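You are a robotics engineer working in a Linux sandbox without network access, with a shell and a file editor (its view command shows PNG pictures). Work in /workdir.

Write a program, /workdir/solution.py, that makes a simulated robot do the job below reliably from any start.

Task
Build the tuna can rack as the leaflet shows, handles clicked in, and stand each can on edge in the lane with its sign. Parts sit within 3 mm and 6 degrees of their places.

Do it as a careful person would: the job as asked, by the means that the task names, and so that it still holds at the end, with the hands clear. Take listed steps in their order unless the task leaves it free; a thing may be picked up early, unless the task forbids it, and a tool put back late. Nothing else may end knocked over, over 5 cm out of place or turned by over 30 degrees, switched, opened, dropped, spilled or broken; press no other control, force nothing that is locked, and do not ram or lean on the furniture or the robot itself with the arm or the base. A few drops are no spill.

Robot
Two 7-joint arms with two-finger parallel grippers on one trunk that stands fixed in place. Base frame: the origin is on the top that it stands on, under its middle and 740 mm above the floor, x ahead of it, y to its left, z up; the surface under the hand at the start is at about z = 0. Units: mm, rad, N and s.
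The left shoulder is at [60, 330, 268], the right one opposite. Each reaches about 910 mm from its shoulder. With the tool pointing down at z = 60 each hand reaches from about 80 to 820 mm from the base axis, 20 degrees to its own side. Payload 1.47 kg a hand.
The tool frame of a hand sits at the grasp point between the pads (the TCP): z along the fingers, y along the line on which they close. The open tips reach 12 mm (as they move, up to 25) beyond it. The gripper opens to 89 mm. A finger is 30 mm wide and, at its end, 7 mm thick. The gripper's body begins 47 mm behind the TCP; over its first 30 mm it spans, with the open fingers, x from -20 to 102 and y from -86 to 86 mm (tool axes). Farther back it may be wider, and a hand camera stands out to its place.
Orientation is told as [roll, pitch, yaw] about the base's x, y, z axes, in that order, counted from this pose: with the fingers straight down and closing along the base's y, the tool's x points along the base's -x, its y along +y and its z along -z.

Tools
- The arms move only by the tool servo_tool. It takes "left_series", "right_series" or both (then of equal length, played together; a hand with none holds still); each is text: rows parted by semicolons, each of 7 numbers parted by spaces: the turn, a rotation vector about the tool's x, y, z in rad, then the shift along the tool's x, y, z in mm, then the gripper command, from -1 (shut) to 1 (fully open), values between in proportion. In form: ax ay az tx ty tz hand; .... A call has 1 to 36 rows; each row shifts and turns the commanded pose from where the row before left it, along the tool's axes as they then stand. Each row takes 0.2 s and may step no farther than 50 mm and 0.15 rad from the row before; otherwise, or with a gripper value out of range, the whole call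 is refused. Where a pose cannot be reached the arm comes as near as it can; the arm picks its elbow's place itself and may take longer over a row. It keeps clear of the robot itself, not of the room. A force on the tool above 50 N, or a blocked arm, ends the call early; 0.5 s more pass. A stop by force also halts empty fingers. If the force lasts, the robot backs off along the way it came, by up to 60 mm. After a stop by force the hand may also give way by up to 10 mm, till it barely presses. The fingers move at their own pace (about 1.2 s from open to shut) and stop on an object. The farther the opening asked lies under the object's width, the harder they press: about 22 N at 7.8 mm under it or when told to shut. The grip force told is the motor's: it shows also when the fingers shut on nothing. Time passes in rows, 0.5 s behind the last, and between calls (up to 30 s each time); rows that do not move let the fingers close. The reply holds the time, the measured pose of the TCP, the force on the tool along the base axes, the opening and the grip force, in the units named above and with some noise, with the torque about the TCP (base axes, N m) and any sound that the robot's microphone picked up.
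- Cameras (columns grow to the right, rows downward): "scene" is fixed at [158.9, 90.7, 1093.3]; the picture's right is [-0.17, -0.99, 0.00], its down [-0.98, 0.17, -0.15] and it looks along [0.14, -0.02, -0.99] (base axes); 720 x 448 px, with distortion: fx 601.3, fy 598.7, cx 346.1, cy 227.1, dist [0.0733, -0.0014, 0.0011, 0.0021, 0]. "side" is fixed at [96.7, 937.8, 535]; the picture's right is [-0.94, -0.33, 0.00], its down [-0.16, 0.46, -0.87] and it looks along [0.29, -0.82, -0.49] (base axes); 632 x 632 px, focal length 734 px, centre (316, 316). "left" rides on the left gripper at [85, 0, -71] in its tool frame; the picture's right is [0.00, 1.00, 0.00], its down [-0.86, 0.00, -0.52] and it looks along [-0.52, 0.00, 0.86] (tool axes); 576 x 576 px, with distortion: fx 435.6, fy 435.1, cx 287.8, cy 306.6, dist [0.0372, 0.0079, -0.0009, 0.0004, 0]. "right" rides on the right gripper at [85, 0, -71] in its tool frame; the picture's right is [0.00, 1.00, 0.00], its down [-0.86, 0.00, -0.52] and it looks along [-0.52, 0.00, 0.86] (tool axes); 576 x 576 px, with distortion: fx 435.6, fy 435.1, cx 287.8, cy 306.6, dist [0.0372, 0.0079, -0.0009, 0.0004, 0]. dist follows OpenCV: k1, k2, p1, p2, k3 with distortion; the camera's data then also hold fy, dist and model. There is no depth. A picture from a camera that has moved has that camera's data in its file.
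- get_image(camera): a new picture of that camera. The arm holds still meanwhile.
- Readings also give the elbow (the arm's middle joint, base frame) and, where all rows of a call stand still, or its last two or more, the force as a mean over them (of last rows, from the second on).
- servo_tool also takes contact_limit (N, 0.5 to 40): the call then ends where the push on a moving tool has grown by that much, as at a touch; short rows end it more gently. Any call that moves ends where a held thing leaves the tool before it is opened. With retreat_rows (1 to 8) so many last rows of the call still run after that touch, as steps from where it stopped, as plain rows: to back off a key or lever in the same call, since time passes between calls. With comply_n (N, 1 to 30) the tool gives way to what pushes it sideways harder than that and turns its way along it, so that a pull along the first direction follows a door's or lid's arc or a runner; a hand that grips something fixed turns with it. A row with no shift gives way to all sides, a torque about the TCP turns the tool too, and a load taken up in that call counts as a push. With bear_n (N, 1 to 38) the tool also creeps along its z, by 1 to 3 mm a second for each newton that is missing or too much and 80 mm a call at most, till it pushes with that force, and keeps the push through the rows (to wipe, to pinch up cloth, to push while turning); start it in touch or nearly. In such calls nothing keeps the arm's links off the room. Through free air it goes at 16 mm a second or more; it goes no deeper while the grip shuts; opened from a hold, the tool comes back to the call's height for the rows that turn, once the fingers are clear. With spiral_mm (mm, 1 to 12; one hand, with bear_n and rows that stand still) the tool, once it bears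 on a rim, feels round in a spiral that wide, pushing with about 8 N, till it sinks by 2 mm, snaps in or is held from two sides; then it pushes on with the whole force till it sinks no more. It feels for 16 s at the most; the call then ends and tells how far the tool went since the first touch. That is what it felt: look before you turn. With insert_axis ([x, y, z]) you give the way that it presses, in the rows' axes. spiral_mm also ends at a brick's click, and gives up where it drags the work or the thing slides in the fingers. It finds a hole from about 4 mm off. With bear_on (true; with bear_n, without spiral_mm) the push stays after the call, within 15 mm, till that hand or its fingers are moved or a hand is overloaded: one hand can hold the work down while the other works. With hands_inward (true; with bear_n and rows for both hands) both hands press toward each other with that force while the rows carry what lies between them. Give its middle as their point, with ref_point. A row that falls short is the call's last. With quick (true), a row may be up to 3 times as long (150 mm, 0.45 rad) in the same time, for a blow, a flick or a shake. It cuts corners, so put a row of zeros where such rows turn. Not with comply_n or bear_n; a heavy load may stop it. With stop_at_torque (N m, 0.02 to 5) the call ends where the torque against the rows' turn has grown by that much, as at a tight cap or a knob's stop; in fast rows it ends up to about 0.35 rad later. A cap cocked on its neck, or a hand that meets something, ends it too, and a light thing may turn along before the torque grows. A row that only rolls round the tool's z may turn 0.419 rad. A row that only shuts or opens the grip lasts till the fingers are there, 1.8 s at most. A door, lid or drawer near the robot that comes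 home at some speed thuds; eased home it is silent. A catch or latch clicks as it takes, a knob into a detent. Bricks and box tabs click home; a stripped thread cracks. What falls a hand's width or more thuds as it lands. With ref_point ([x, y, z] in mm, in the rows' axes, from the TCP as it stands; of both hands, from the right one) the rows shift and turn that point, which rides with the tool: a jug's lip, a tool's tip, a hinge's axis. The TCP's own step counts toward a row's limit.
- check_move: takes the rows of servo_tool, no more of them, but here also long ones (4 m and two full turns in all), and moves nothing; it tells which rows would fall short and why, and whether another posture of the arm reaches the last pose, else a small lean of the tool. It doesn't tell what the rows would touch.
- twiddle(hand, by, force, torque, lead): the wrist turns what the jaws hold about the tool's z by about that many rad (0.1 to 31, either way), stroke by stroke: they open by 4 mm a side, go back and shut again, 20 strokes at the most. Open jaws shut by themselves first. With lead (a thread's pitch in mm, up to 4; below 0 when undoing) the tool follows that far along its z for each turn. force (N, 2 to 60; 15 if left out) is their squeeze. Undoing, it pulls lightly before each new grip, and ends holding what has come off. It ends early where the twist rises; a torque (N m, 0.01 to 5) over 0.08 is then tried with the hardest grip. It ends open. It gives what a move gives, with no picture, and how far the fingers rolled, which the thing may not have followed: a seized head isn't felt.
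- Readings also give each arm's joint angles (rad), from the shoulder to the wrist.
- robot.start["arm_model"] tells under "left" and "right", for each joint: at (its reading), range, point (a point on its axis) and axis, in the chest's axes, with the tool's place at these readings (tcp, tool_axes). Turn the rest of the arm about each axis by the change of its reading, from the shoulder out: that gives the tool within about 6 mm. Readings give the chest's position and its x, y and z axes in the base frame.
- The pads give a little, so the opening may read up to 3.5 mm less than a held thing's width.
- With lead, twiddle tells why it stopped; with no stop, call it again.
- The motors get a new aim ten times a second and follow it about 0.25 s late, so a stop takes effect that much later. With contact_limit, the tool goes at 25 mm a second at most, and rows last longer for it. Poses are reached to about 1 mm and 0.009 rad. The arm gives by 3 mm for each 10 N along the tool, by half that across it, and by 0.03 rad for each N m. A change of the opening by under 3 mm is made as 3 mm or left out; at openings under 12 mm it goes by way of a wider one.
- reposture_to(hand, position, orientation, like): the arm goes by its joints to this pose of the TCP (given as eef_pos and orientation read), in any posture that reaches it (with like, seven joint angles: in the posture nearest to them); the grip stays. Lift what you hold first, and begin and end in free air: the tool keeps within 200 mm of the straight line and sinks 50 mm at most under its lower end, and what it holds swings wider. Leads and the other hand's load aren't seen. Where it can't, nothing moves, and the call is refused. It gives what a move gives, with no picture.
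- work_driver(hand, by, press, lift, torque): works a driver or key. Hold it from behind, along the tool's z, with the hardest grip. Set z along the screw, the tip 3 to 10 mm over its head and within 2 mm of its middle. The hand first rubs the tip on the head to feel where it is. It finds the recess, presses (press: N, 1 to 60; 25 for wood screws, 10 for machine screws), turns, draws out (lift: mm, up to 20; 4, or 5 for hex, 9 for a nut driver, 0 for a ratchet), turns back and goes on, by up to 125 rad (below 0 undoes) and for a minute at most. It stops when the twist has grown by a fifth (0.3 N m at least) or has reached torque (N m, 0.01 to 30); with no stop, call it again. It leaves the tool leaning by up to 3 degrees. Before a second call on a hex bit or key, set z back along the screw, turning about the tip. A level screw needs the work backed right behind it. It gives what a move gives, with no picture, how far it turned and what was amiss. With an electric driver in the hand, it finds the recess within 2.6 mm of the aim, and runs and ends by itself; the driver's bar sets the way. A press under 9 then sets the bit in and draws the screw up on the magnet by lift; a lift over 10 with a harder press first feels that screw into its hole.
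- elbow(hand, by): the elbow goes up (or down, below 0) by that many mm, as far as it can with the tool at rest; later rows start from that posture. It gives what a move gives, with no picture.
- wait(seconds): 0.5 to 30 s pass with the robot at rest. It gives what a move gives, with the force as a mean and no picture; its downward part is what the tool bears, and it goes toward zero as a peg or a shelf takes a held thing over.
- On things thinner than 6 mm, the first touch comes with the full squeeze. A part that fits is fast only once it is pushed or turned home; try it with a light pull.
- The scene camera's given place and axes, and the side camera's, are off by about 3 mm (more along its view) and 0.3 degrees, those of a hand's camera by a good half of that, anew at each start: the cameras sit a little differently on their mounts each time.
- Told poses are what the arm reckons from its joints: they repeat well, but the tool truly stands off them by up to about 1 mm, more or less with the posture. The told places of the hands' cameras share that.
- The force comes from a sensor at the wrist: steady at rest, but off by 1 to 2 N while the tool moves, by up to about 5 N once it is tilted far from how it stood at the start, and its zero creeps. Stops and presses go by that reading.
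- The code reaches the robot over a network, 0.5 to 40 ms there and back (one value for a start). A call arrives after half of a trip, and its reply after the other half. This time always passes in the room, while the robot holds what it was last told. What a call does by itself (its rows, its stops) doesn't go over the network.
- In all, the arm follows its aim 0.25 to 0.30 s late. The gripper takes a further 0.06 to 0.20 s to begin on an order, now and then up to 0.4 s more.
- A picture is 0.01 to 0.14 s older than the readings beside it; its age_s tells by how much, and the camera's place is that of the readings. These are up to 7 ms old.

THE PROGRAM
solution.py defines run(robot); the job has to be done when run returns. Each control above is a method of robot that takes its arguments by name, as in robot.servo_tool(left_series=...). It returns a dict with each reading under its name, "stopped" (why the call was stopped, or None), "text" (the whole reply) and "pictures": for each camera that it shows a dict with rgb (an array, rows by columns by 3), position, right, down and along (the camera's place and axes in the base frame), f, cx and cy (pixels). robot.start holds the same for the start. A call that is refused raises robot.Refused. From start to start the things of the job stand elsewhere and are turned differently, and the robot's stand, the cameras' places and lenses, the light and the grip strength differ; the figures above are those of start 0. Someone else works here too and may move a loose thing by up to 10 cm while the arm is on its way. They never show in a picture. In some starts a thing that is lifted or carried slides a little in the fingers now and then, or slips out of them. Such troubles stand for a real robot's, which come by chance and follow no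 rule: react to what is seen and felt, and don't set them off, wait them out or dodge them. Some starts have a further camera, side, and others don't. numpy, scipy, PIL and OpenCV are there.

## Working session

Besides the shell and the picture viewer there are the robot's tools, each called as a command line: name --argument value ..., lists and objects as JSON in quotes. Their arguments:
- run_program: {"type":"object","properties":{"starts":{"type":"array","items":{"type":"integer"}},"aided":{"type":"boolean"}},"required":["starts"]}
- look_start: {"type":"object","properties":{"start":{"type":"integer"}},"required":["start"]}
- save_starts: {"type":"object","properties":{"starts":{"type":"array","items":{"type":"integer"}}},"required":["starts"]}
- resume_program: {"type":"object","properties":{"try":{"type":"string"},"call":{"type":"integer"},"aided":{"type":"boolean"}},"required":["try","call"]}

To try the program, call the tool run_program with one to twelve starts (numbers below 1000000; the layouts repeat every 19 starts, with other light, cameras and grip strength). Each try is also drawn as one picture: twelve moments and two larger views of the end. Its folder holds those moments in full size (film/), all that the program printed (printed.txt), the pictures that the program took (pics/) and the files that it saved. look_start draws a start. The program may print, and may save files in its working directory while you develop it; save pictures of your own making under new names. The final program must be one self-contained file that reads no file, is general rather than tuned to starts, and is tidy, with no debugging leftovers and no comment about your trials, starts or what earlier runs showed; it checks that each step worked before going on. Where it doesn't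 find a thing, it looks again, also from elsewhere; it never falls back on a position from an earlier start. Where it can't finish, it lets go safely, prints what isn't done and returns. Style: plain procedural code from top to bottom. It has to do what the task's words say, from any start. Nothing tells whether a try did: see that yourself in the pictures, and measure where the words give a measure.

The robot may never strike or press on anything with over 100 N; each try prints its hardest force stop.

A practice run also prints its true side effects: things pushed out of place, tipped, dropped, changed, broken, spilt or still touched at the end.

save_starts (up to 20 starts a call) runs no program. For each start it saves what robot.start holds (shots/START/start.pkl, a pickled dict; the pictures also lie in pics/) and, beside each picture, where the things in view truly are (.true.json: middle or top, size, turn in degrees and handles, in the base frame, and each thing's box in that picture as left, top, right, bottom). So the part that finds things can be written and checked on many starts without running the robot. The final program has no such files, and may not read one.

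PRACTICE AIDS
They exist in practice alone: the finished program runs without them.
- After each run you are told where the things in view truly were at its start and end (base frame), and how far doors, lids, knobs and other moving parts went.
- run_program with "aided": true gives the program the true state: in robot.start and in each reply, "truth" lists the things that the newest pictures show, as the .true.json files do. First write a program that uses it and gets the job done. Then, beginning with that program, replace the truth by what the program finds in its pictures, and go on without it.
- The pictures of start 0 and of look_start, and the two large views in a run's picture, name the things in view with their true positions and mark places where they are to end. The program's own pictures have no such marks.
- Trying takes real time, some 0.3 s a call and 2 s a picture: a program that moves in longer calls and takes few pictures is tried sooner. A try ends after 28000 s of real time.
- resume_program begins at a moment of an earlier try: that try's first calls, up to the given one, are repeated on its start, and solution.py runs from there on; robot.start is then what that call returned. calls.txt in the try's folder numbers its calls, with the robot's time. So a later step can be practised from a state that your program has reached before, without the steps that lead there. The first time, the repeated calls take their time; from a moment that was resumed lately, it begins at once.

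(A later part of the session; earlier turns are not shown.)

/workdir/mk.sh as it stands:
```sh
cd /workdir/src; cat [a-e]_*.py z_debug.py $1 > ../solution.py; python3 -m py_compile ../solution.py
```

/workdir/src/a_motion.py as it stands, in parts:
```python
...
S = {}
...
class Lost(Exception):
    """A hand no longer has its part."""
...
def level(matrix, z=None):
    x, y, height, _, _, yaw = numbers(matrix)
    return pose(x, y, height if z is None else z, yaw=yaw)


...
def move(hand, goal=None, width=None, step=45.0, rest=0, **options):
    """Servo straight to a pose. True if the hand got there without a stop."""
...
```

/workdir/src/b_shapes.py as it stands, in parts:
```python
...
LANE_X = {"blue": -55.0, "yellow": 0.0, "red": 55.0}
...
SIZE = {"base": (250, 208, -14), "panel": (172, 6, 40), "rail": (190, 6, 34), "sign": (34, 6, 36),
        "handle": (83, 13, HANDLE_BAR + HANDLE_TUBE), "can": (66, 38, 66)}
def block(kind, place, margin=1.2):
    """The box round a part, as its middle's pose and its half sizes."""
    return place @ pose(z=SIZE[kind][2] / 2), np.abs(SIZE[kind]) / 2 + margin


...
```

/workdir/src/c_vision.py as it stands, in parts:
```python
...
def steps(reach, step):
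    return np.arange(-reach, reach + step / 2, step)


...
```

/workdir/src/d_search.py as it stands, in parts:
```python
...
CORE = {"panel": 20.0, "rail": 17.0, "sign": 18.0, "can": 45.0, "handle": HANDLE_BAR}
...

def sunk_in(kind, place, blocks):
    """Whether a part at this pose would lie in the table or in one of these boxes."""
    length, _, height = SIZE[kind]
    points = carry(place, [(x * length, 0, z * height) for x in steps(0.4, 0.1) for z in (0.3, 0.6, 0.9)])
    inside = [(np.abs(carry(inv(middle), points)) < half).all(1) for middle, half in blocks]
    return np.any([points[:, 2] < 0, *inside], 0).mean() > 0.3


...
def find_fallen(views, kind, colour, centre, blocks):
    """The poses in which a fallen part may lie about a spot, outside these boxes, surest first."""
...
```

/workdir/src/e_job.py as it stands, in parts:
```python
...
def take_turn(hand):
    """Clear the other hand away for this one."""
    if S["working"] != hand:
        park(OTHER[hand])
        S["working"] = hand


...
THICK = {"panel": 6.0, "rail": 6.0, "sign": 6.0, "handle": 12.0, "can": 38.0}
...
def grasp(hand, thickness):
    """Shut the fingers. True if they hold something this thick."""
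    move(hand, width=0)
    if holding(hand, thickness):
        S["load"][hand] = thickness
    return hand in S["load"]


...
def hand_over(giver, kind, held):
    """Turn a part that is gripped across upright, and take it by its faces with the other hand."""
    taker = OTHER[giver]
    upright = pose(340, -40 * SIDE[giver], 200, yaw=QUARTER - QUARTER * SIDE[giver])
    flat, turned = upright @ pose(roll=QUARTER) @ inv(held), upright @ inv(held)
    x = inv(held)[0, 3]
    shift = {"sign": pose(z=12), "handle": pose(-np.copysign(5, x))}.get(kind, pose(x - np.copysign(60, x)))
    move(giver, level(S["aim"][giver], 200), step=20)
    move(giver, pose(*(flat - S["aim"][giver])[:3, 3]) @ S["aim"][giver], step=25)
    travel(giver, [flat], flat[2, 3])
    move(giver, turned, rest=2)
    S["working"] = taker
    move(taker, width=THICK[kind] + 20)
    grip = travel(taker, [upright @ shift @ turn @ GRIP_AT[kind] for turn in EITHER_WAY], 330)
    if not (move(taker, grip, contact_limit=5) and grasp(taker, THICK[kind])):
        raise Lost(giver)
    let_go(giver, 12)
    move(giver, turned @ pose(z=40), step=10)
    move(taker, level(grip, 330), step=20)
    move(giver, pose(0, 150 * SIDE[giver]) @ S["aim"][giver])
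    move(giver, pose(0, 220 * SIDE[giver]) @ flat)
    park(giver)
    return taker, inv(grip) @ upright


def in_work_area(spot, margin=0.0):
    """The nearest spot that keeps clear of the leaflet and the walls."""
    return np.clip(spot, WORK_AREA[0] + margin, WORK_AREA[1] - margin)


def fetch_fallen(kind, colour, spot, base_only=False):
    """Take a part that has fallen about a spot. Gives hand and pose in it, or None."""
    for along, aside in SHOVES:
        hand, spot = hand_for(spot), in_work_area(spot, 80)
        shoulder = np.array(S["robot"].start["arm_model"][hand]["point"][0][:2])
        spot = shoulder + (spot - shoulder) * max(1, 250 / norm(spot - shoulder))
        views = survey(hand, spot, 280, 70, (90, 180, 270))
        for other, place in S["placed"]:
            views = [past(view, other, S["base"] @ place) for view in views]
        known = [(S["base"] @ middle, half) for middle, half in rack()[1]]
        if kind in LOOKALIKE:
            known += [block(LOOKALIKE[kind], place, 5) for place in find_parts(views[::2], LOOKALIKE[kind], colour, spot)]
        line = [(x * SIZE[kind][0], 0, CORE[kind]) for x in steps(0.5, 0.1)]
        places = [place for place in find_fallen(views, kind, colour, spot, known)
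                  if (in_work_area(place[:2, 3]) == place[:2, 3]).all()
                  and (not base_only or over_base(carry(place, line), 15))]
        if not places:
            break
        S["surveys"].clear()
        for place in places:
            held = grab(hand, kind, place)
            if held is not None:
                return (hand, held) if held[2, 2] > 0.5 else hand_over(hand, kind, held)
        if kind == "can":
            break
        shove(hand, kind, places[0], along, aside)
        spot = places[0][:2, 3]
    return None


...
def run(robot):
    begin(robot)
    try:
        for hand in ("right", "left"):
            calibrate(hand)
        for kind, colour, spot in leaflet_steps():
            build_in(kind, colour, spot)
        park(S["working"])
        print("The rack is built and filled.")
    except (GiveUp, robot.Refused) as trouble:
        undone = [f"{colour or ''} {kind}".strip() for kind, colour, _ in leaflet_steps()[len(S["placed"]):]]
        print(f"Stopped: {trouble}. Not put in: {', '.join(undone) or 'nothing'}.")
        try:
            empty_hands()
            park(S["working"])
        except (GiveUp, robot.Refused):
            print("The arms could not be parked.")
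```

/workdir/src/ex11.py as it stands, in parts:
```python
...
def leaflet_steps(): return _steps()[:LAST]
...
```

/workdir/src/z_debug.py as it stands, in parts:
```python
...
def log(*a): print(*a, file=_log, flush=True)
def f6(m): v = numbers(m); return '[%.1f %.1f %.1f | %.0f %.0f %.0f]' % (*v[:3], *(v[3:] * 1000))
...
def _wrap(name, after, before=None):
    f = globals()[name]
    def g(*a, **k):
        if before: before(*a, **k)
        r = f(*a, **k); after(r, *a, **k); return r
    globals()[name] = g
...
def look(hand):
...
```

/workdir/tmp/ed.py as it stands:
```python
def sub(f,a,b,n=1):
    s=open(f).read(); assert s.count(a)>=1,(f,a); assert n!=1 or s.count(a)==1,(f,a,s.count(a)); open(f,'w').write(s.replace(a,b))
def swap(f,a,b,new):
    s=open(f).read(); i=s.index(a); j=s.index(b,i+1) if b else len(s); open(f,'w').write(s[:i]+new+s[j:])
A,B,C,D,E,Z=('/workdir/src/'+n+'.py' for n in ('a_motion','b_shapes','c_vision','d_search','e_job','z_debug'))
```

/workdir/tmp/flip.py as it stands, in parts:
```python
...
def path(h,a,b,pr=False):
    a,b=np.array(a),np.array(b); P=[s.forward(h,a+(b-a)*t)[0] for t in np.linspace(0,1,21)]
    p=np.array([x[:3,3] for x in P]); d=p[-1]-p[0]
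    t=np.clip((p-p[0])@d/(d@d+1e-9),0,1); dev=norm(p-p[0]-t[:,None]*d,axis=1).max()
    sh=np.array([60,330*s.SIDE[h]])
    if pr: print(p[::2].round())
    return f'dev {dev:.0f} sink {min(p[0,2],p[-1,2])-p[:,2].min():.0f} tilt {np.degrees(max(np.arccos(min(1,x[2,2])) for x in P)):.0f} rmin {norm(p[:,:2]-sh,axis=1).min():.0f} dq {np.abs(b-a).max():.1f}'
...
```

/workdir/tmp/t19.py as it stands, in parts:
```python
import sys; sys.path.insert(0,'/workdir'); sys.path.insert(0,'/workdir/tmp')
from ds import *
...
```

```bash
cd /workdir; cp -r src keep/src_027; cat > tmp/e1.py <<'E'
import sys; sys.path.insert(0,'/workdir/tmp')
from ed import *
sub(D,'''def sunk_in(kind, place, blocks):
    """Whether a part at this pose would lie in the table or in one of these boxes."""''','''def sunk_in(kind, place, blocks, share=0.3):
    """Whether so much of a part at this pose would lie in the table or in these boxes."""''')
sub(D,"0).mean() > 0.3\n","0).mean() > share\n")
sub(E,'''        line = [(x * SIZE[kind][0], 0, CORE[kind]) for x in steps(0.5, 0.1)]
        places = [place for place in find_fallen(views, kind, colour, spot, known)
                  if (in_work_area(place[:2, 3]) == place[:2, 3]).all()
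''','''        built = [block(other, S["base"] @ place, 9) for other, place in S["placed"] if other == kind]
        line = [(x * SIZE[kind][0], 0, CORE[kind]) for x in steps(0.5, 0.1)]
        places = [place for place in find_fallen(views, kind, colour, spot, known)
                  if (in_work_area(place[:2, 3]) == place[:2, 3]).all() and not sunk_in(kind, place, built, 0.6)
''')
sub(E,'''    move(taker, width=THICK[kind] + 20)
''','''    move(taker, width=THICK[kind] + 44)
''')
sub(E,'''    if not (move(taker, grip, contact_limit=5) and grasp(taker, THICK[kind])):
        raise Lost(giver)
''','''    if not (move(taker, grip, contact_limit=5) and grasp(taker, THICK[kind])):
        move(taker, level(grip, 330), width=THICK[kind] + 44, step=10)
        take_turn(giver)
        move(giver, flat)
        raise Lost(giver)
''')
sub(E,'''undone = [f"{colour or ''} {kind}".strip() for kind, colour, _ in leaflet_steps()[len(S["placed"]):]]''','''undone = [f"{colour} {kind}" if colour in LANE_X else kind
                  for kind, colour, _ in leaflet_steps()[len(S["placed"]):]]''')
open(Z,'a').write('''
def _hov(goal, hand, goals, z):
    if z == 330:
        D['tag0'] = D['tag']; D['tag'] = 'handover'; look(hand); D['tag'] = D['tag0']
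        log('  HO goal', f6(goal), [(t['centre'], t['yaw'], t['tilt']) for t in D['now'] if t['centre'][2] > 120])
_wrap('travel', _hov)
''')
E
python3 tmp/e1.py; sh mk.sh; grep -n "def _wrap" -A5 src/z_debug.py | head -8
```

```text
10:def _wrap(name, after, before=None):
11-    f = globals()[name]
12-    def g(*a, **k):
13-        if before: before(*a, **k)
14-        r = f(*a, **k); after(r, *a, **k); return r
15-    globals()[name] = g
```

run_program --starts '[100,101,102,103,104,105,106,107,108,109,110,111]'

```text
start 100: the program ran to its end; ended at 793 s after 626 calls; force stops 0; side effects: none; picture: runs/029_start100/film.png
truly, at the start (base frame, mm): can rack base middle [246.0, 101.0, 7.0], turned -89.0 degrees; lane panel middle [365.0, 510.0, 30.0], turned 0.0 degrees; lane panel middle [365.0, 465.0, 30.0], turned 0.0 degrees; lane panel middle [365.0, 420.0, 30.0], turned 0.0 degrees; lane panel middle [365.0, 375.0, 30.0], turned 0.0 degrees; cross rail middle [240.0, 430.0, 27.0], turned -90.0 degrees; cross rail middle [195.0, 430.0, 27.0], turned -90.0 degrees; brine sign middle [215.0, -200.0, 28.0], turned -90.0 degrees; brine tuna can middle [406.0, -285.0, 43.0], turned -180.0 degrees; brine tuna can middle [316.0, -115.0, 43.0], turned -180.0 degrees; oil sign middle [215.0, -285.0, 28.0], turned -90.0 degrees; oil tuna can middle [406.0, -115.0, 43.0], turned -180.0 degrees; oil tuna can middle [316.0, -200.0, 43.0], turned -180.0 degrees; chilli sign middle [215.0, -115.0, 28.0], turned -90.0 degrees; chilli tuna can middle [406.0, -200.0, 43.0], turned -180.0 degrees; chilli tuna can middle [316.0, -285.0, 43.0], turned -180.0 degrees
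truly, at the end (base frame, mm): can rack base middle [251.0, 102.0, 7.0], turned -88.0 degrees; lane panel middle [265.0, 19.0, 26.0], turned -179.0 degrees; lane panel middle [262.0, 129.0, 26.0], turned 1.0 degrees; lane panel middle [263.0, 74.0, 26.0], turned 1.0 degrees; lane panel middle [261.0, 184.0, 26.0], turned 1.0 degrees; cross rail middle [337.0, 103.0, 33.0], turned 92.0 degrees; cross rail middle [189.0, 100.0, 33.0], turned 91.0 degrees; brine sign middle [160.0, 154.0, 23.0], turned 92.0 degrees; brine tuna can middle [226.0, 157.0, 47.0], turned 2.0 degrees; brine tuna can middle [297.0, 159.0, 47.0], turned -178.0 degrees; oil sign middle [161.0, 99.0, 23.0], turned 92.0 degrees; oil tuna can middle [231.0, 101.0, 47.0], turned -178.0 degrees; oil tuna can middle [297.0, 102.0, 47.0], turned -178.0 degrees; chilli sign middle [163.0, 44.0, 23.0], turned -88.0 degrees; chilli tuna can middle [231.0, 45.0, 47.0], turned -178.0 degrees; chilli tuna can middle [301.0, 47.0, 47.0], turned -178.0 degrees
slide 8 6.6; The rack is built and filled.

start 101: the program ran to its end; ended at 835 s after 678 calls; force stops 0; side effects: none; picture: runs/029_start101/film.png
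truly, at the start (base frame, mm): can rack base middle [312.0, 84.0, 7.0], turned -5.0 degrees; lane panel middle [365.0, 500.0, 30.0], turned -2.0 degrees; lane panel middle [364.0, 455.0, 30.0], turned -2.0 degrees; lane panel middle [363.0, 410.0, 30.0], turned -2.0 degrees; lane panel middle [361.0, 365.0, 30.0], turned -2.0 degrees; cross rail middle [238.0, 424.0, 27.0], turned -92.0 degrees; cross rail middle [193.0, 426.0, 27.0], turned -92.0 degrees; brine sign middle [217.0, -202.0, 28.0], turned -91.0 degrees; brine tuna can middle [407.0, -289.0, 43.0], turned 179.0 degrees; brine tuna can middle [319.0, -118.0, 43.0], turned 179.0 degrees; oil sign middle [216.0, -287.0, 28.0], turned -91.0 degrees; oil tuna can middle [409.0, -119.0, 43.0], turned 179.0 degrees; oil tuna can middle [318.0, -203.0, 43.0], turned 179.0 degrees; chilli sign middle [218.0, -117.0, 28.0], turned -91.0 degrees; chilli tuna can middle [408.0, -204.0, 43.0], turned 179.0 degrees; chilli tuna can middle [317.0, -288.0, 43.0], turned 179.0 degrees
truly, at the end (base frame, mm): can rack base middle [310.0, 83.0, 7.0], turned -5.0 degrees; lane panel middle [394.0, 88.0, 26.0], turned -95.0 degrees; lane panel middle [339.0, 93.0, 26.0], turned -95.0 degrees; lane panel middle [229.0, 102.0, 26.0], turned -95.0 degrees; lane panel middle [284.0, 97.0, 26.0], turned -95.0 degrees; cross rail middle [318.0, 169.0, 33.0], turned 175.0 degrees; cross rail middle [305.0, 21.0, 33.0], turned -5.0 degrees; brine sign middle [248.0, -2.0, 23.0], turned -5.0 degrees; brine tuna can middle [252.0, 65.0, 47.0], turned -95.0 degrees; brine tuna can middle [258.0, 136.0, 47.0], turned -95.0 degrees; oil sign middle [302.0, -7.0, 23.0], turned 175.0 degrees; oil tuna can middle [308.0, 63.0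, 47.0], turned -96.0 degrees; oil tuna can middle [315.0, 131.0, 47.0], turned -95.0 degrees; chilli sign middle [357.0, -12.0, 23.0], turned -5.0 degrees; chilli tuna can middle [364.0, 55.0, 47.0], turned -95.0 degrees; chilli tuna can middle [370.0, 126.0, 47.0], turned -95.0 degrees
not in 6; slide 8 2.3; slide 8 2.5; The rack is built and filled.

start 102: the program ran to its end; ended at 790 s after 636 calls; force stops 0; side effects: none; picture: runs/029_start102/film.png
truly, at the start (base frame, mm): can rack base middle [260.0, 100.0, 7.0], turned -5.0 degrees; lane panel middle [343.0, 503.0, 30.0], turned 3.0 degrees; lane panel middle [346.0, 458.0, 30.0], turned 3.0 degrees; lane panel middle [348.0, 413.0, 30.0], turned 3.0 degrees; lane panel middle [351.0, 368.0, 30.0], turned 3.0 degrees; cross rail middle [223.0, 416.0, 27.0], turned -87.0 degrees; cross rail middle [178.0, 414.0, 27.0], turned -87.0 degrees; brine sign middle [220.0, -188.0, 28.0], turned -90.0 degrees; brine tuna can middle [411.0, -272.0, 43.0], turned -180.0 degrees; brine tuna can middle [321.0, -103.0, 43.0], turned -180.0 degrees; oil sign middle [220.0, -273.0, 28.0], turned -90.0 degrees; oil tuna can middle [411.0, -102.0, 43.0], turned -180.0 degrees; oil tuna can middle [321.0, -188.0, 43.0], turned -180.0 degrees; chilli sign middle [220.0, -103.0, 28.0], turned -90.0 degrees; chilli tuna can middle [411.0, -187.0, 43.0], turned -180.0 degrees; chilli tuna can middle [321.0, -273.0, 43.0], turned -180.0 degrees
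truly, at the end (base frame, mm): can rack base middle [260.0, 102.0, 7.0], turned -4.0 degrees; lane panel middle [343.0, 108.0, 26.0], turned -94.0 degrees; lane panel middle [288.0, 112.0, 26.0], turned -94.0 degrees; lane panel middle [178.0, 120.0, 26.0], turned -94.0 degrees; lane panel middle [233.0, 116.0, 26.0], turned -94.0 degrees; cross rail middle [266.0, 188.0, 33.0], turned 176.0 degrees; cross rail middle [255.0, 41.0, 33.0], turned -4.0 degrees; brine sign middle [198.0, 16.0, 23.0], turned -4.0 degrees; brine tuna can middle [203.0, 88.0, 47.0], turned -94.0 degrees; brine tuna can middle [208.0, 155.0, 47.0], turned -94.0 degrees; oil sign middle [253.0, 12.0, 23.0], turned 176.0 degrees; oil tuna can middle [258.0, 83.0, 47.0], turned -94.0 degrees; oil tuna can middle [264.0, 150.0, 47.0], turned -94.0 degrees; chilli sign middle [308.0, 8.0, 23.0], turned -4.0 degrees; chilli tuna can middle [314.0, 77.0, 47.0], turned -94.0 degrees; chilli tuna can middle [320.0, 146.0, 47.0], turned -94.0 degrees
slide 2 9.3; LOST 2 put  299,85,108 c116; F 300,106,33/0; g+; The rack is built and filled.

start 103: the program ran to its end; ended at 730 s after 597 calls; force stops 0; side effects: none; picture: runs/029_start103/film.png
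truly, at the start (base frame, mm): can rack base middle [342.0, 111.0, 7.0], turned -94.0 degrees; lane panel middle [415.0, 510.0, 30.0], turned 0.0 degrees; lane panel middle [415.0, 465.0, 30.0], turned 0.0 degrees; lane panel middle [415.0, 420.0, 30.0], turned 0.0 degrees; lane panel middle [415.0, 375.0, 30.0], turned 0.0 degrees; cross rail middle [290.0, 430.0, 27.0], turned -90.0 degrees; cross rail middle [245.0, 430.0, 27.0], turned -90.0 degrees; brine sign middle [265.0, -200.0, 28.0], turned -90.0 degrees; brine tuna can middle [456.0, -285.0, 43.0], turned -180.0 degrees; brine tuna can middle [366.0, -115.0, 43.0], turned -180.0 degrees; oil sign middle [265.0, -285.0, 28.0], turned -90.0 degrees; oil tuna can middle [456.0, -115.0, 43.0], turned -180.0 degrees; oil tuna can middle [366.0, -200.0, 43.0], turned -180.0 degrees; chilli sign middle [265.0, -115.0, 28.0], turned -90.0 degrees; chilli tuna can middle [456.0, -200.0, 43.0], turned -180.0 degrees; chilli tuna can middle [366.0, -285.0, 43.0], turned -180.0 degrees
truly, at the end (base frame, mm): can rack base middle [346.0, 113.0, 7.0], turned -93.0 degrees; lane panel middle [357.0, 85.0, 26.0], turned -3.0 degrees; lane panel middle [354.0, 30.0, 26.0], turned -3.0 degrees; lane panel middle [360.0, 140.0, 26.0], turned -3.0 degrees; lane panel middle [363.0, 195.0, 26.0], turned -3.0 degrees; cross rail middle [284.0, 117.0, 33.0], turned -93.0 degrees; cross rail middle [431.0, 108.0, 46.0], turned 87.0 degrees; brine sign middle [260.0, 173.0, 23.0], turned -93.0 degrees; brine tuna can middle [394.0, 164.0, 47.0], turned 177.0 degrees; brine tuna can middle [325.0, 170.0, 47.0], turned 177.0 degrees; oil sign middle [257.0, 118.0, 23.0], turned 87.0 degrees; oil tuna can middle [456.0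, -115.0, 43.0], turned -180.0 degrees; oil tuna can middle [366.0, -200.0, 43.0], turned -180.0 degrees; chilli sign middle [253.0, 63.0, 23.0], turned -93.0 degrees; chilli tuna can middle [456.0, -200.0, 43.0], turned -180.0 degrees; chilli tuna can middle [366.0, -285.0, 43.0], turned -180.0 degrees
high 5 1.1; slide 10 3.1; not in 12; not in 12; not in 12; not in 12; not in 12; not in 12; not in 12; not in 12; not in 12; not in 12; Stopped: the can does not go in. Not put in: blue can, yellow can, yellow can, red can, red can.
LOST 12 put  397,164,168 c568;

start 104: the program ran to its end; ended at 700 s after 536 calls; force stops 0; side effects: none; picture: runs/029_start104/film.png
truly, at the start (base frame, mm): can rack base middle [335.0, 152.0, 7.0], turned -90.0 degrees; lane panel middle [415.0, 560.0, 30.0], turned 0.0 degrees; lane panel middle [415.0, 515.0, 30.0], turned 0.0 degrees; lane panel middle [415.0, 470.0, 30.0], turned 0.0 degrees; lane panel middle [415.0, 425.0, 30.0], turned 0.0 degrees; cross rail middle [290.0, 480.0, 27.0], turned -90.0 degrees; cross rail middle [245.0, 480.0, 27.0], turned -90.0 degrees; brine sign middle [252.0, -135.0, 28.0], turned -94.0 degrees; brine tuna can middle [437.0, -231.0, 43.0], turned 176.0 degrees; brine tuna can middle [358.0, -56.0, 43.0], turned 176.0 degrees; oil sign middle [247.0, -219.0, 28.0], turned -94.0 degrees; oil tuna can middle [448.0, -61.0, 43.0], turned 176.0 degrees; oil tuna can middle [353.0, -141.0, 43.0], turned 176.0 degrees; chilli sign middle [257.0, -50.0, 28.0], turned -94.0 degrees; chilli tuna can middle [442.0, -146.0, 43.0], turned 176.0 degrees; chilli tuna can middle [347.0, -226.0, 43.0], turned 176.0 degrees
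truly, at the end (base frame, mm): can rack base middle [338.0, 153.0, 7.0], turned -90.0 degrees; lane panel middle [350.0, 236.0, 26.0], turned 180.0 degrees; lane panel middle [350.0, 71.0, 26.0], turned 0.0 degrees; lane panel middle [350.0, 126.0, 26.0], turned 0.0 degrees; lane panel middle [350.0, 181.0, 26.0], turned 0.0 degrees; cross rail middle [424.0, 153.0, 33.0], turned -90.0 degrees; cross rail middle [276.0, 154.0, 33.0], turned -90.0 degrees; brine sign middle [248.0, 209.0, 23.0], turned -90.0 degrees; brine tuna can middle [386.0, 210.0, 47.0], turned -180.0 degrees; brine tuna can middle [317.0, 210.0, 47.0], turned 180.0 degrees; oil sign middle [248.0, 154.0, 23.0], turned 90.0 degrees; oil tuna can middle [317.0, 154.0, 47.0], turned -180.0 degrees; oil tuna can middle [386.0, 155.0, 47.0], turned 180.0 degrees; chilli sign middle [247.0, 99.0, 23.0], turned -90.0 degrees; chilli tuna can middle [318.0, 99.0, 47.0], turned -180.0 degrees; chilli tuna can middle [386.0, 99.0, 47.0], turned -180.0 degrees
The rack is built and filled.

start 105: the program ran to its end; ended at 669 s after 545 calls; force stops 0; side effects: none; picture: runs/029_start105/film.png
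truly, at the start (base frame, mm): can rack base middle [257.0, 49.0, 7.0], turned 160.0 degrees; lane panel middle [370.0, 460.0, 30.0], turned -1.0 degrees; lane panel middle [370.0, 415.0, 30.0], turned -1.0 degrees; lane panel middle [369.0, 370.0, 30.0], turned -1.0 degrees; lane panel middle [369.0, 325.0, 30.0], turned -1.0 degrees; cross rail middle [244.0, 381.0, 27.0], turned -91.0 degrees; cross rail middle [199.0, 382.0, 27.0], turned -91.0 degrees; brine sign middle [215.0, -250.0, 28.0], turned -90.0 degrees; brine tuna can middle [406.0, -335.0, 43.0], turned -180.0 degrees; brine tuna can middle [316.0, -165.0, 43.0], turned -180.0 degrees; oil sign middle [215.0, -335.0, 28.0], turned -90.0 degrees; oil tuna can middle [406.0, -165.0, 43.0], turned -180.0 degrees; oil tuna can middle [316.0, -250.0, 43.0], turned -180.0 degrees; chilli sign middle [215.0, -165.0, 28.0], turned -90.0 degrees; chilli tuna can middle [406.0, -250.0, 43.0], turned -180.0 degrees; chilli tuna can middle [316.0, -335.0, 43.0], turned -180.0 degrees
truly, at the end (base frame, mm): can rack base middle [256.0, 48.0, 7.0], turned 160.0 degrees; lane panel middle [174.0, 65.0, 26.0], turned -110.0 degrees; lane panel middle [330.0, 10.0, 26.0], turned -110.0 degrees; lane panel middle [278.0, 28.0, 26.0], turned -110.0 degrees; lane panel middle [226.0, 47.0, 26.0], turned -110.0 degrees; cross rail middle [227.0, -32.0, 33.0], turned -20.0 degrees; cross rail middle [277.0, 107.0, 33.0], turned 160.0 degrees; brine sign middle [338.0, 115.0, 23.0], turned -20.0 degrees; brine tuna can middle [317.0, 53.0, 47.0], turned -110.0 degrees; brine tuna can middle [294.0, -12.0, 47.0], turned -110.0 degrees; oil sign middle [286.0, 133.0, 23.0], turned 160.0 degrees; oil tuna can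 middle [264.0, 72.0, 47.0], turned -110.0 degrees; oil tuna can middle [241.0, 6.0, 47.0], turned -110.0 degrees; chilli sign middle [234.0, 152.0, 23.0], turned -20.0 degrees; chilli tuna can middle [188.0, 25.0, 47.0], turned -110.0 degrees; chilli tuna can middle [211.0, 90.0, 47.0], turned -110.0 degrees
The rack is built and filled.

start 106: the program ran to its end; ended at 703 s after 564 calls; force stops 0; side effects: none; picture: runs/029_start106/film.png
truly, at the start (base frame, mm): can rack base middle [285.0, 100.0, 7.0], turned -90.0 degrees; lane panel middle [360.0, 497.0, 30.0], turned 1.0 degrees; lane panel middle [361.0, 452.0, 30.0], turned 1.0 degrees; lane panel middle [362.0, 407.0, 30.0], turned 1.0 degrees; lane panel middle [363.0, 362.0, 30.0], turned 1.0 degrees; cross rail middle [237.0, 414.0, 27.0], turned -89.0 degrees; cross rail middle [192.0, 413.0, 27.0], turned -89.0 degrees; brine sign middle [216.0, -201.0, 28.0], turned -88.0 degrees; brine tuna can middle [409.0, -279.0, 43.0], turned -178.0 degrees; brine tuna can middle [314.0, -112.0, 43.0], turned -178.0 degrees; oil sign middle [218.0, -286.0, 28.0], turned -88.0 degrees; oil tuna can middle [404.0, -110.0, 43.0], turned -178.0 degrees; oil tuna can middle [316.0, -197.0, 43.0], turned -178.0 degrees; chilli sign middle [213.0, -116.0, 28.0], turned -88.0 degrees; chilli tuna can middle [406.0, -195.0, 43.0], turned -178.0 degrees; chilli tuna can middle [319.0, -282.0, 43.0], turned -178.0 degrees
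truly, at the end (base frame, mm): can rack base middle [288.0, 101.0, 7.0], turned -90.0 degrees; lane panel middle [299.0, 19.0, 26.0], turned 0.0 degrees; lane panel middle [300.0, 74.0, 26.0], turned 0.0 degrees; lane panel middle [300.0, 184.0, 26.0], turned 0.0 degrees; lane panel middle [300.0, 129.0, 26.0], turned 0.0 degrees; cross rail middle [374.0, 101.0, 33.0], turned 90.0 degrees; cross rail middle [226.0, 101.0, 33.0], turned 90.0 degrees; brine sign middle [198.0, 157.0, 23.0], turned 90.0 degrees; brine tuna can middle [267.0, 158.0, 47.0], turned 180.0 degrees; brine tuna can middle [332.0, 157.0, 47.0], turned 0.0 degrees; oil sign middle [198.0, 101.0, 23.0], turned 90.0 degrees; oil tuna can middle [264.0, 102.0, 47.0], turned 0.0 degrees; oil tuna can middle [336.0, 103.0, 47.0], turned 179.0 degrees; chilli sign middle [198.0, 47.0, 23.0], turned -90.0 degrees; chilli tuna can middle [336.0, 46.0, 47.0], turned 180.0 degrees; chilli tuna can middle [268.0, 45.0, 47.0], turned 180.0 degrees
The rack is built and filled.

start 107: the program ran to its end; ended at 2129 s after 1030 calls; force stops 0; side effects: none; picture: runs/029_start107/film.png
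truly, at the start (base frame, mm): can rack base middle [295.0, 150.0, 7.0], turned -88.0 degrees; lane panel middle [365.0, 560.0, 30.0], turned 0.0 degrees; lane panel middle [365.0, 515.0, 30.0], turned 0.0 degrees; lane panel middle [365.0, 470.0, 30.0], turned 0.0 degrees; lane panel middle [365.0, 425.0, 30.0], turned 0.0 degrees; cross rail middle [240.0, 480.0, 27.0], turned -90.0 degrees; cross rail middle [195.0, 480.0, 27.0], turned -90.0 degrees; brine sign middle [215.0, -150.0, 28.0], turned -90.0 degrees; brine tuna can middle [406.0, -235.0, 43.0], turned 180.0 degrees; brine tuna can middle [316.0, -65.0, 43.0], turned -180.0 degrees; oil sign middle [215.0, -235.0, 28.0], turned -90.0 degrees; oil tuna can middle [406.0, -65.0, 43.0], turned 180.0 degrees; oil tuna can middle [316.0, -150.0, 43.0], turned -180.0 degrees; chilli sign middle [215.0, -65.0, 28.0], turned -90.0 degrees; chilli tuna can middle [406.0, -150.0, 43.0], turned 180.0 degrees; chilli tuna can middle [316.0, -235.0, 43.0], turned -180.0 degrees
truly, at the end (base frame, mm): can rack base middle [377.0, 145.0, 7.0], turned -103.0 degrees; lane panel middle [370.0, 62.0, 26.0], turned 167.0 degrees; lane panel middle [383.0, 116.0, 26.0], turned -13.0 degrees; lane panel middle [396.0, 169.0, 26.0], turned -13.0 degrees; lane panel middle [408.0, 223.0, 26.0], turned -13.0 degrees; cross rail middle [461.0, 125.0, 33.0], turned -103.0 degrees; cross rail middle [317.0, 160.0, 33.0], turned -103.0 degrees; brine sign middle [302.0, 219.0, 23.0], turned -103.0 degrees; brine tuna can middle [406.0, -235.0, 43.0], turned -180.0 degrees; brine tuna can middle [487.0, -12.0, 35.0], turned -1.0 degrees; oil sign middle [215.0, -235.0, 28.0], turned -90.0 degrees; oil tuna can middle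 [406.0, -65.0, 43.0], turned -180.0 degrees; oil tuna can middle [316.0, -150.0, 43.0], turned -180.0 degrees; chilli sign middle [215.0, -65.0, 28.0], turned -90.0 degrees; chilli tuna can middle [406.0, -150.0, 43.0], turned -180.0 degrees; chilli tuna can middle [316.0, -235.0, 43.0], turned -180.0 degrees
not in 1; slide 1 4.2; LOST 8 put  207,201,122 c416; F 205,199,25/81; g-; sh; F 309,-72,22/81; g-; sh; F 206,202,23/89; g-; sh; F 310,-51,34/88; g-; sh; F 222,195,42/76; g-; sh; F 217,193,34/76; g-; sh; F 309,-73,22/83; g-; sh; F; F; F 369,-432,13/89; g-; g-; sh; F; F 319,-19,26/70; g-; g-; sh; F 274,208,26/76; g-; g-; sh; F 275,210,23/91; g-; sh; F; F 521,67,48/90; F; F 456,-18,29/88; g-; sh; F 404,-236,27/90; g-; g-; sh; F 472,-19,23/31; g-; g-; sh; F 543,65,58/89; Stopped: found no sign to take. Not put in: blue sign, yellow sign, red sign, blue can, blue can, yellow can, yellow can, red can, red can.
LOST 8 pick 375,24,279 c1024;

start 108: the program ran to its end; ended at 800 s after 638 calls; force stops 0; side effects: none; picture: runs/029_start108/film.png
truly, at the start (base frame, mm): can rack base middle [335.0, 50.0, 7.0], turned -90.0 degrees; lane panel middle [422.0, 458.0, 30.0], turned -2.0 degrees; lane panel middle [420.0, 413.0, 30.0], turned -2.0 degrees; lane panel middle [419.0, 368.0, 30.0], turned -2.0 degrees; lane panel middle [418.0, 323.0, 30.0], turned -2.0 degrees; cross rail middle [295.0, 382.0, 27.0], turned -92.0 degrees; cross rail middle [250.0, 383.0, 27.0], turned -92.0 degrees; brine sign middle [250.0, -236.0, 28.0], turned -95.0 degrees; brine tuna can middle [432.0, -339.0, 43.0], turned 175.0 degrees; brine tuna can middle [358.0, -161.0, 43.0], turned 175.0 degrees; oil sign middle [241.0, -321.0, 28.0],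 turned -95.0 degrees; oil tuna can middle [448.0, -170.0, 43.0], turned 175.0 degrees; oil tuna can middle [350.0, -246.0, 43.0], turned 175.0 degrees; chilli sign middle [258.0, -152.0, 28.0], turned -95.0 degrees; chilli tuna can middle [440.0, -255.0, 43.0], turned 175.0 degrees; chilli tuna can middle [342.0, -331.0, 43.0], turned 175.0 degrees
truly, at the end (base frame, mm): can rack base middle [341.0, 52.0, 7.0], turned -90.0 degrees; lane panel middle [353.0, -30.0, 26.0], turned 0.0 degrees; lane panel middle [353.0, 80.0, 26.0], turned 0.0 degrees; lane panel middle [354.0, 135.0, 26.0], turned 0.0 degrees; lane panel middle [353.0, 25.0, 26.0], turned 0.0 degrees; cross rail middle [427.0, 52.0, 33.0], turned -90.0 degrees; cross rail middle [279.0, 53.0, 33.0], turned 90.0 degrees; brine sign middle [251.0, 108.0, 23.0], turned 90.0 degrees; brine tuna can middle [390.0, 109.0, 47.0], turned 180.0 degrees; brine tuna can middle [321.0, 110.0, 47.0], turned 179.0 degrees; oil sign middle [251.0, 53.0, 23.0], turned 90.0 degrees; oil tuna can middle [320.0, 53.0, 47.0], turned 180.0 degrees; oil tuna can middle [390.0, 53.0, 47.0], turned 179.0 degrees; chilli sign middle [250.0, -2.0, 23.0], turned -90.0 degrees; chilli tuna can middle [389.0, -3.0, 47.0], turned 180.0 degrees; chilli tuna can middle [318.0, -3.0, 47.0], turned 180.0 degrees
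slide 2 2.7; slide 4 4.7; slide 6 3.5; The rack is built and filled.

start 109: the program ran to its end; ended at 785 s after 614 calls; force stops 0; side effects: none; picture: runs/029_start109/film.png
truly, at the start (base frame, mm): can rack base middle [298.0, 98.0, 7.0], turned -88.0 degrees; lane panel middle [364.0, 497.0, 30.0], turned 0.0 degrees; lane panel middle [364.0, 452.0, 30.0], turned 0.0 degrees; lane panel middle [363.0, 407.0, 30.0], turned 0.0 degrees; lane panel middle [363.0, 362.0, 30.0], turned 0.0 degrees; cross rail middle [238.0, 418.0, 27.0], turned -90.0 degrees; cross rail middle [193.0, 418.0, 27.0], turned -90.0 degrees; brine sign middle [212.0, -204.0, 28.0], turned -89.0 degrees; brine tuna can middle [404.0, -286.0, 43.0], turned -179.0 degrees; brine tuna can middle [311.0, -117.0, 43.0], turned -179.0 degrees; oil sign middle [213.0, -289.0, 28.0], turned -89.0 degrees; oil tuna can middle [401.0, -116.0, 43.0], turned -179.0 degrees; oil tuna can middle [313.0, -202.0, 43.0], turned -179.0 degrees; chilli sign middle [210.0, -119.0, 28.0], turned -89.0 degrees; chilli tuna can middle [403.0, -201.0, 43.0], turned -179.0 degrees; chilli tuna can middle [314.0, -287.0, 43.0], turned -179.0 degrees
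truly, at the end (base frame, mm): can rack base middle [301.0, 99.0, 7.0], turned -88.0 degrees; lane panel middle [317.0, 17.0, 26.0], turned -178.0 degrees; lane panel middle [313.0, 127.0, 26.0], turned 2.0 degrees; lane panel middle [310.0, 181.0, 26.0], turned 2.0 degrees; lane panel middle [315.0, 72.0, 26.0], turned 2.0 degrees; cross rail middle [388.0, 102.0, 33.0], turned 92.0 degrees; cross rail middle [240.0, 96.0, 33.0], turned 92.0 degrees; brine sign middle [209.0, 150.0, 23.0], turned 92.0 degrees; brine tuna can middle [279.0, 154.0, 47.0], turned -178.0 degrees; brine tuna can middle [347.0, 157.0, 47.0], turned -178.0 degrees; oil sign middle [211.0, 95.0, 23.0], turned 92.0 degrees; oil tuna can middle [281.0, 98.0, 47.0], turned -178.0 degrees; oil tuna can middle [350.0, 101.0, 47.0], turned -178.0 degrees; chilli sign middle [214.0, 40.0, 23.0], turned -88.0 degrees; chilli tuna can middle [352.0, 44.0, 47.0], turned -178.0 degrees; chilli tuna can middle [283.0, 42.0, 47.0], turned -178.0 degrees
The rack is built and filled.

start 110: the program ran to its end; ended at 694 s after 573 calls; force stops 0; side effects: none; picture: runs/029_start110/film.png
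truly, at the start (base frame, mm): can rack base middle [289.0, 88.0, 7.0], turned -94.0 degrees; lane panel middle [357.0, 500.0, 30.0], turned 1.0 degrees; lane panel middle [357.0, 455.0, 30.0], turned 1.0 degrees; lane panel middle [357.0, 410.0, 30.0], turned 1.0 degrees; lane panel middle [358.0, 365.0, 30.0], turned 1.0 degrees; cross rail middle [232.0, 419.0, 27.0], turned -89.0 degrees; cross rail middle [187.0, 418.0, 27.0], turned -89.0 degrees; brine sign middle [211.0, -201.0, 28.0], turned -91.0 degrees; brine tuna can middle [401.0, -287.0, 43.0], turned 179.0 degrees; brine tuna can middle [313.0, -117.0, 43.0], turned 179.0 degrees; oil sign middle [210.0, -286.0, 28.0], turned -91.0 degrees; oil tuna can middle [403.0, -117.0, 43.0], turned 179.0 degrees; oil tuna can middle [312.0, -202.0, 43.0], turned 179.0 degrees; chilli sign middle [212.0, -116.0, 28.0], turned -91.0 degrees; chilli tuna can middle [402.0, -202.0, 43.0], turned 179.0 degrees; chilli tuna can middle [311.0, -287.0, 43.0], turned 179.0 degrees
truly, at the end (base frame, mm): can rack base middle [292.0, 88.0, 7.0], turned -94.0 degrees; lane panel middle [298.0, 4.0, 26.0], turned -4.0 degrees; lane panel middle [307.0, 114.0, 26.0], turned -4.0 degrees; lane panel middle [303.0, 59.0, 26.0], turned -5.0 degrees; lane panel middle [311.0, 169.0, 26.0], turned -4.0 degrees; cross rail middle [378.0, 80.0, 33.0], turned 85.0 degrees; cross rail middle [231.0, 93.0, 33.0], turned 86.0 degrees; brine sign middle [207.0, 150.0, 23.0], turned 86.0 degrees; brine tuna can middle [277.0, 145.0, 47.0], turned 176.0 degrees; brine tuna can middle [346.0, 141.0, 47.0], turned 176.0 degrees; oil sign middle [203.0, 94.0, 23.0], turned 86.0 degrees; oil tuna can middle [272.0, 90.0, 47.0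], turned 176.0 degrees; oil tuna can middle [340.0, 84.0, 47.0], turned 176.0 degrees; chilli sign middle [199.0, 39.0, 23.0], turned -94.0 degrees; chilli tuna can middle [337.0, 29.0, 47.0], turned 176.0 degrees; chilli tuna can middle [268.0, 34.0, 47.0], turned 175.0 degrees
The rack is built and filled.

start 111: the program ran to its end; ended at 1239 s after 895 calls; force stops 0; side effects: none; picture: runs/029_start111/film.png
truly, at the start (base frame, mm): can rack base middle [287.0, 98.0, 7.0], turned -92.0 degrees; lane panel middle [351.0, 506.0, 30.0], turned 3.0 degrees; lane panel middle [354.0, 461.0, 30.0], turned 3.0 degrees; lane panel middle [356.0, 416.0, 30.0], turned 3.0 degrees; lane panel middle [359.0, 371.0, 30.0], turned 3.0 degrees; cross rail middle [231.0, 419.0, 27.0], turned -87.0 degrees; cross rail middle [186.0, 416.0, 27.0], turned -87.0 degrees; brine sign middle [215.0, -200.0, 28.0], turned -90.0 degrees; brine tuna can middle [406.0, -285.0, 43.0], turned 180.0 degrees; brine tuna can middle [316.0, -115.0, 43.0], turned -180.0 degrees; oil sign middle [215.0, -285.0, 28.0], turned -90.0 degrees; oil tuna can middle [406.0, -115.0, 43.0], turned 180.0 degrees; oil tuna can middle [316.0, -200.0, 43.0], turned -180.0 degrees; chilli sign middle [215.0, -115.0, 28.0], turned -90.0 degrees; chilli tuna can middle [406.0, -200.0, 43.0], turned 180.0 degrees; chilli tuna can middle [316.0, -285.0, 43.0], turned -180.0 degrees
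truly, at the end (base frame, mm): can rack base middle [289.0, 99.0, 7.0], turned -93.0 degrees; lane panel middle [300.0, 71.0, 26.0], turned -3.0 degrees; lane panel middle [302.0, 125.0, 26.0], turned -3.0 degrees; lane panel middle [305.0, 180.0, 26.0], turned -3.0 degrees; lane panel middle [297.0, 16.0, 26.0], turned -3.0 degrees; cross rail middle [375.0, 95.0, 33.0], turned 87.0 degrees; cross rail middle [227.0, 101.0, 33.0], turned 87.0 degrees; brine sign middle [202.0, 158.0, 23.0], turned 88.0 degrees; brine tuna can middle [268.0, 156.0, 47.0], turned 178.0 degrees; brine tuna can middle [340.0, 153.0, 47.0], turned 178.0 degrees; oil sign middle [199.0, 103.0, 23.0], turned 87.0 degrees; oil tuna can middle [269.0, 100.0, 47.0], turned 178.0 degrees; oil tuna can middle [338.0, 97.0, 47.0], turned 178.0 degrees; chilli sign middle [196.0, 48.0, 23.0], turned -93.0 degrees; chilli tuna can middle [266.0, 44.0, 47.0], turned 177.0 degrees; chilli tuna can middle [334.0, 41.0, 47.0], turned 177.0 degrees
LOST 1 put  363,371,170 c73; F 360,335,12/89; slide 2 2.5; F 360,335,12/89; g-; sh; F 407,338,12/89; g-; sh; F 406,360,12/90; g+; handed; slide 5 6.7; slide 8 4.4; slide 9 4.9; The rack is built and filled.
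```

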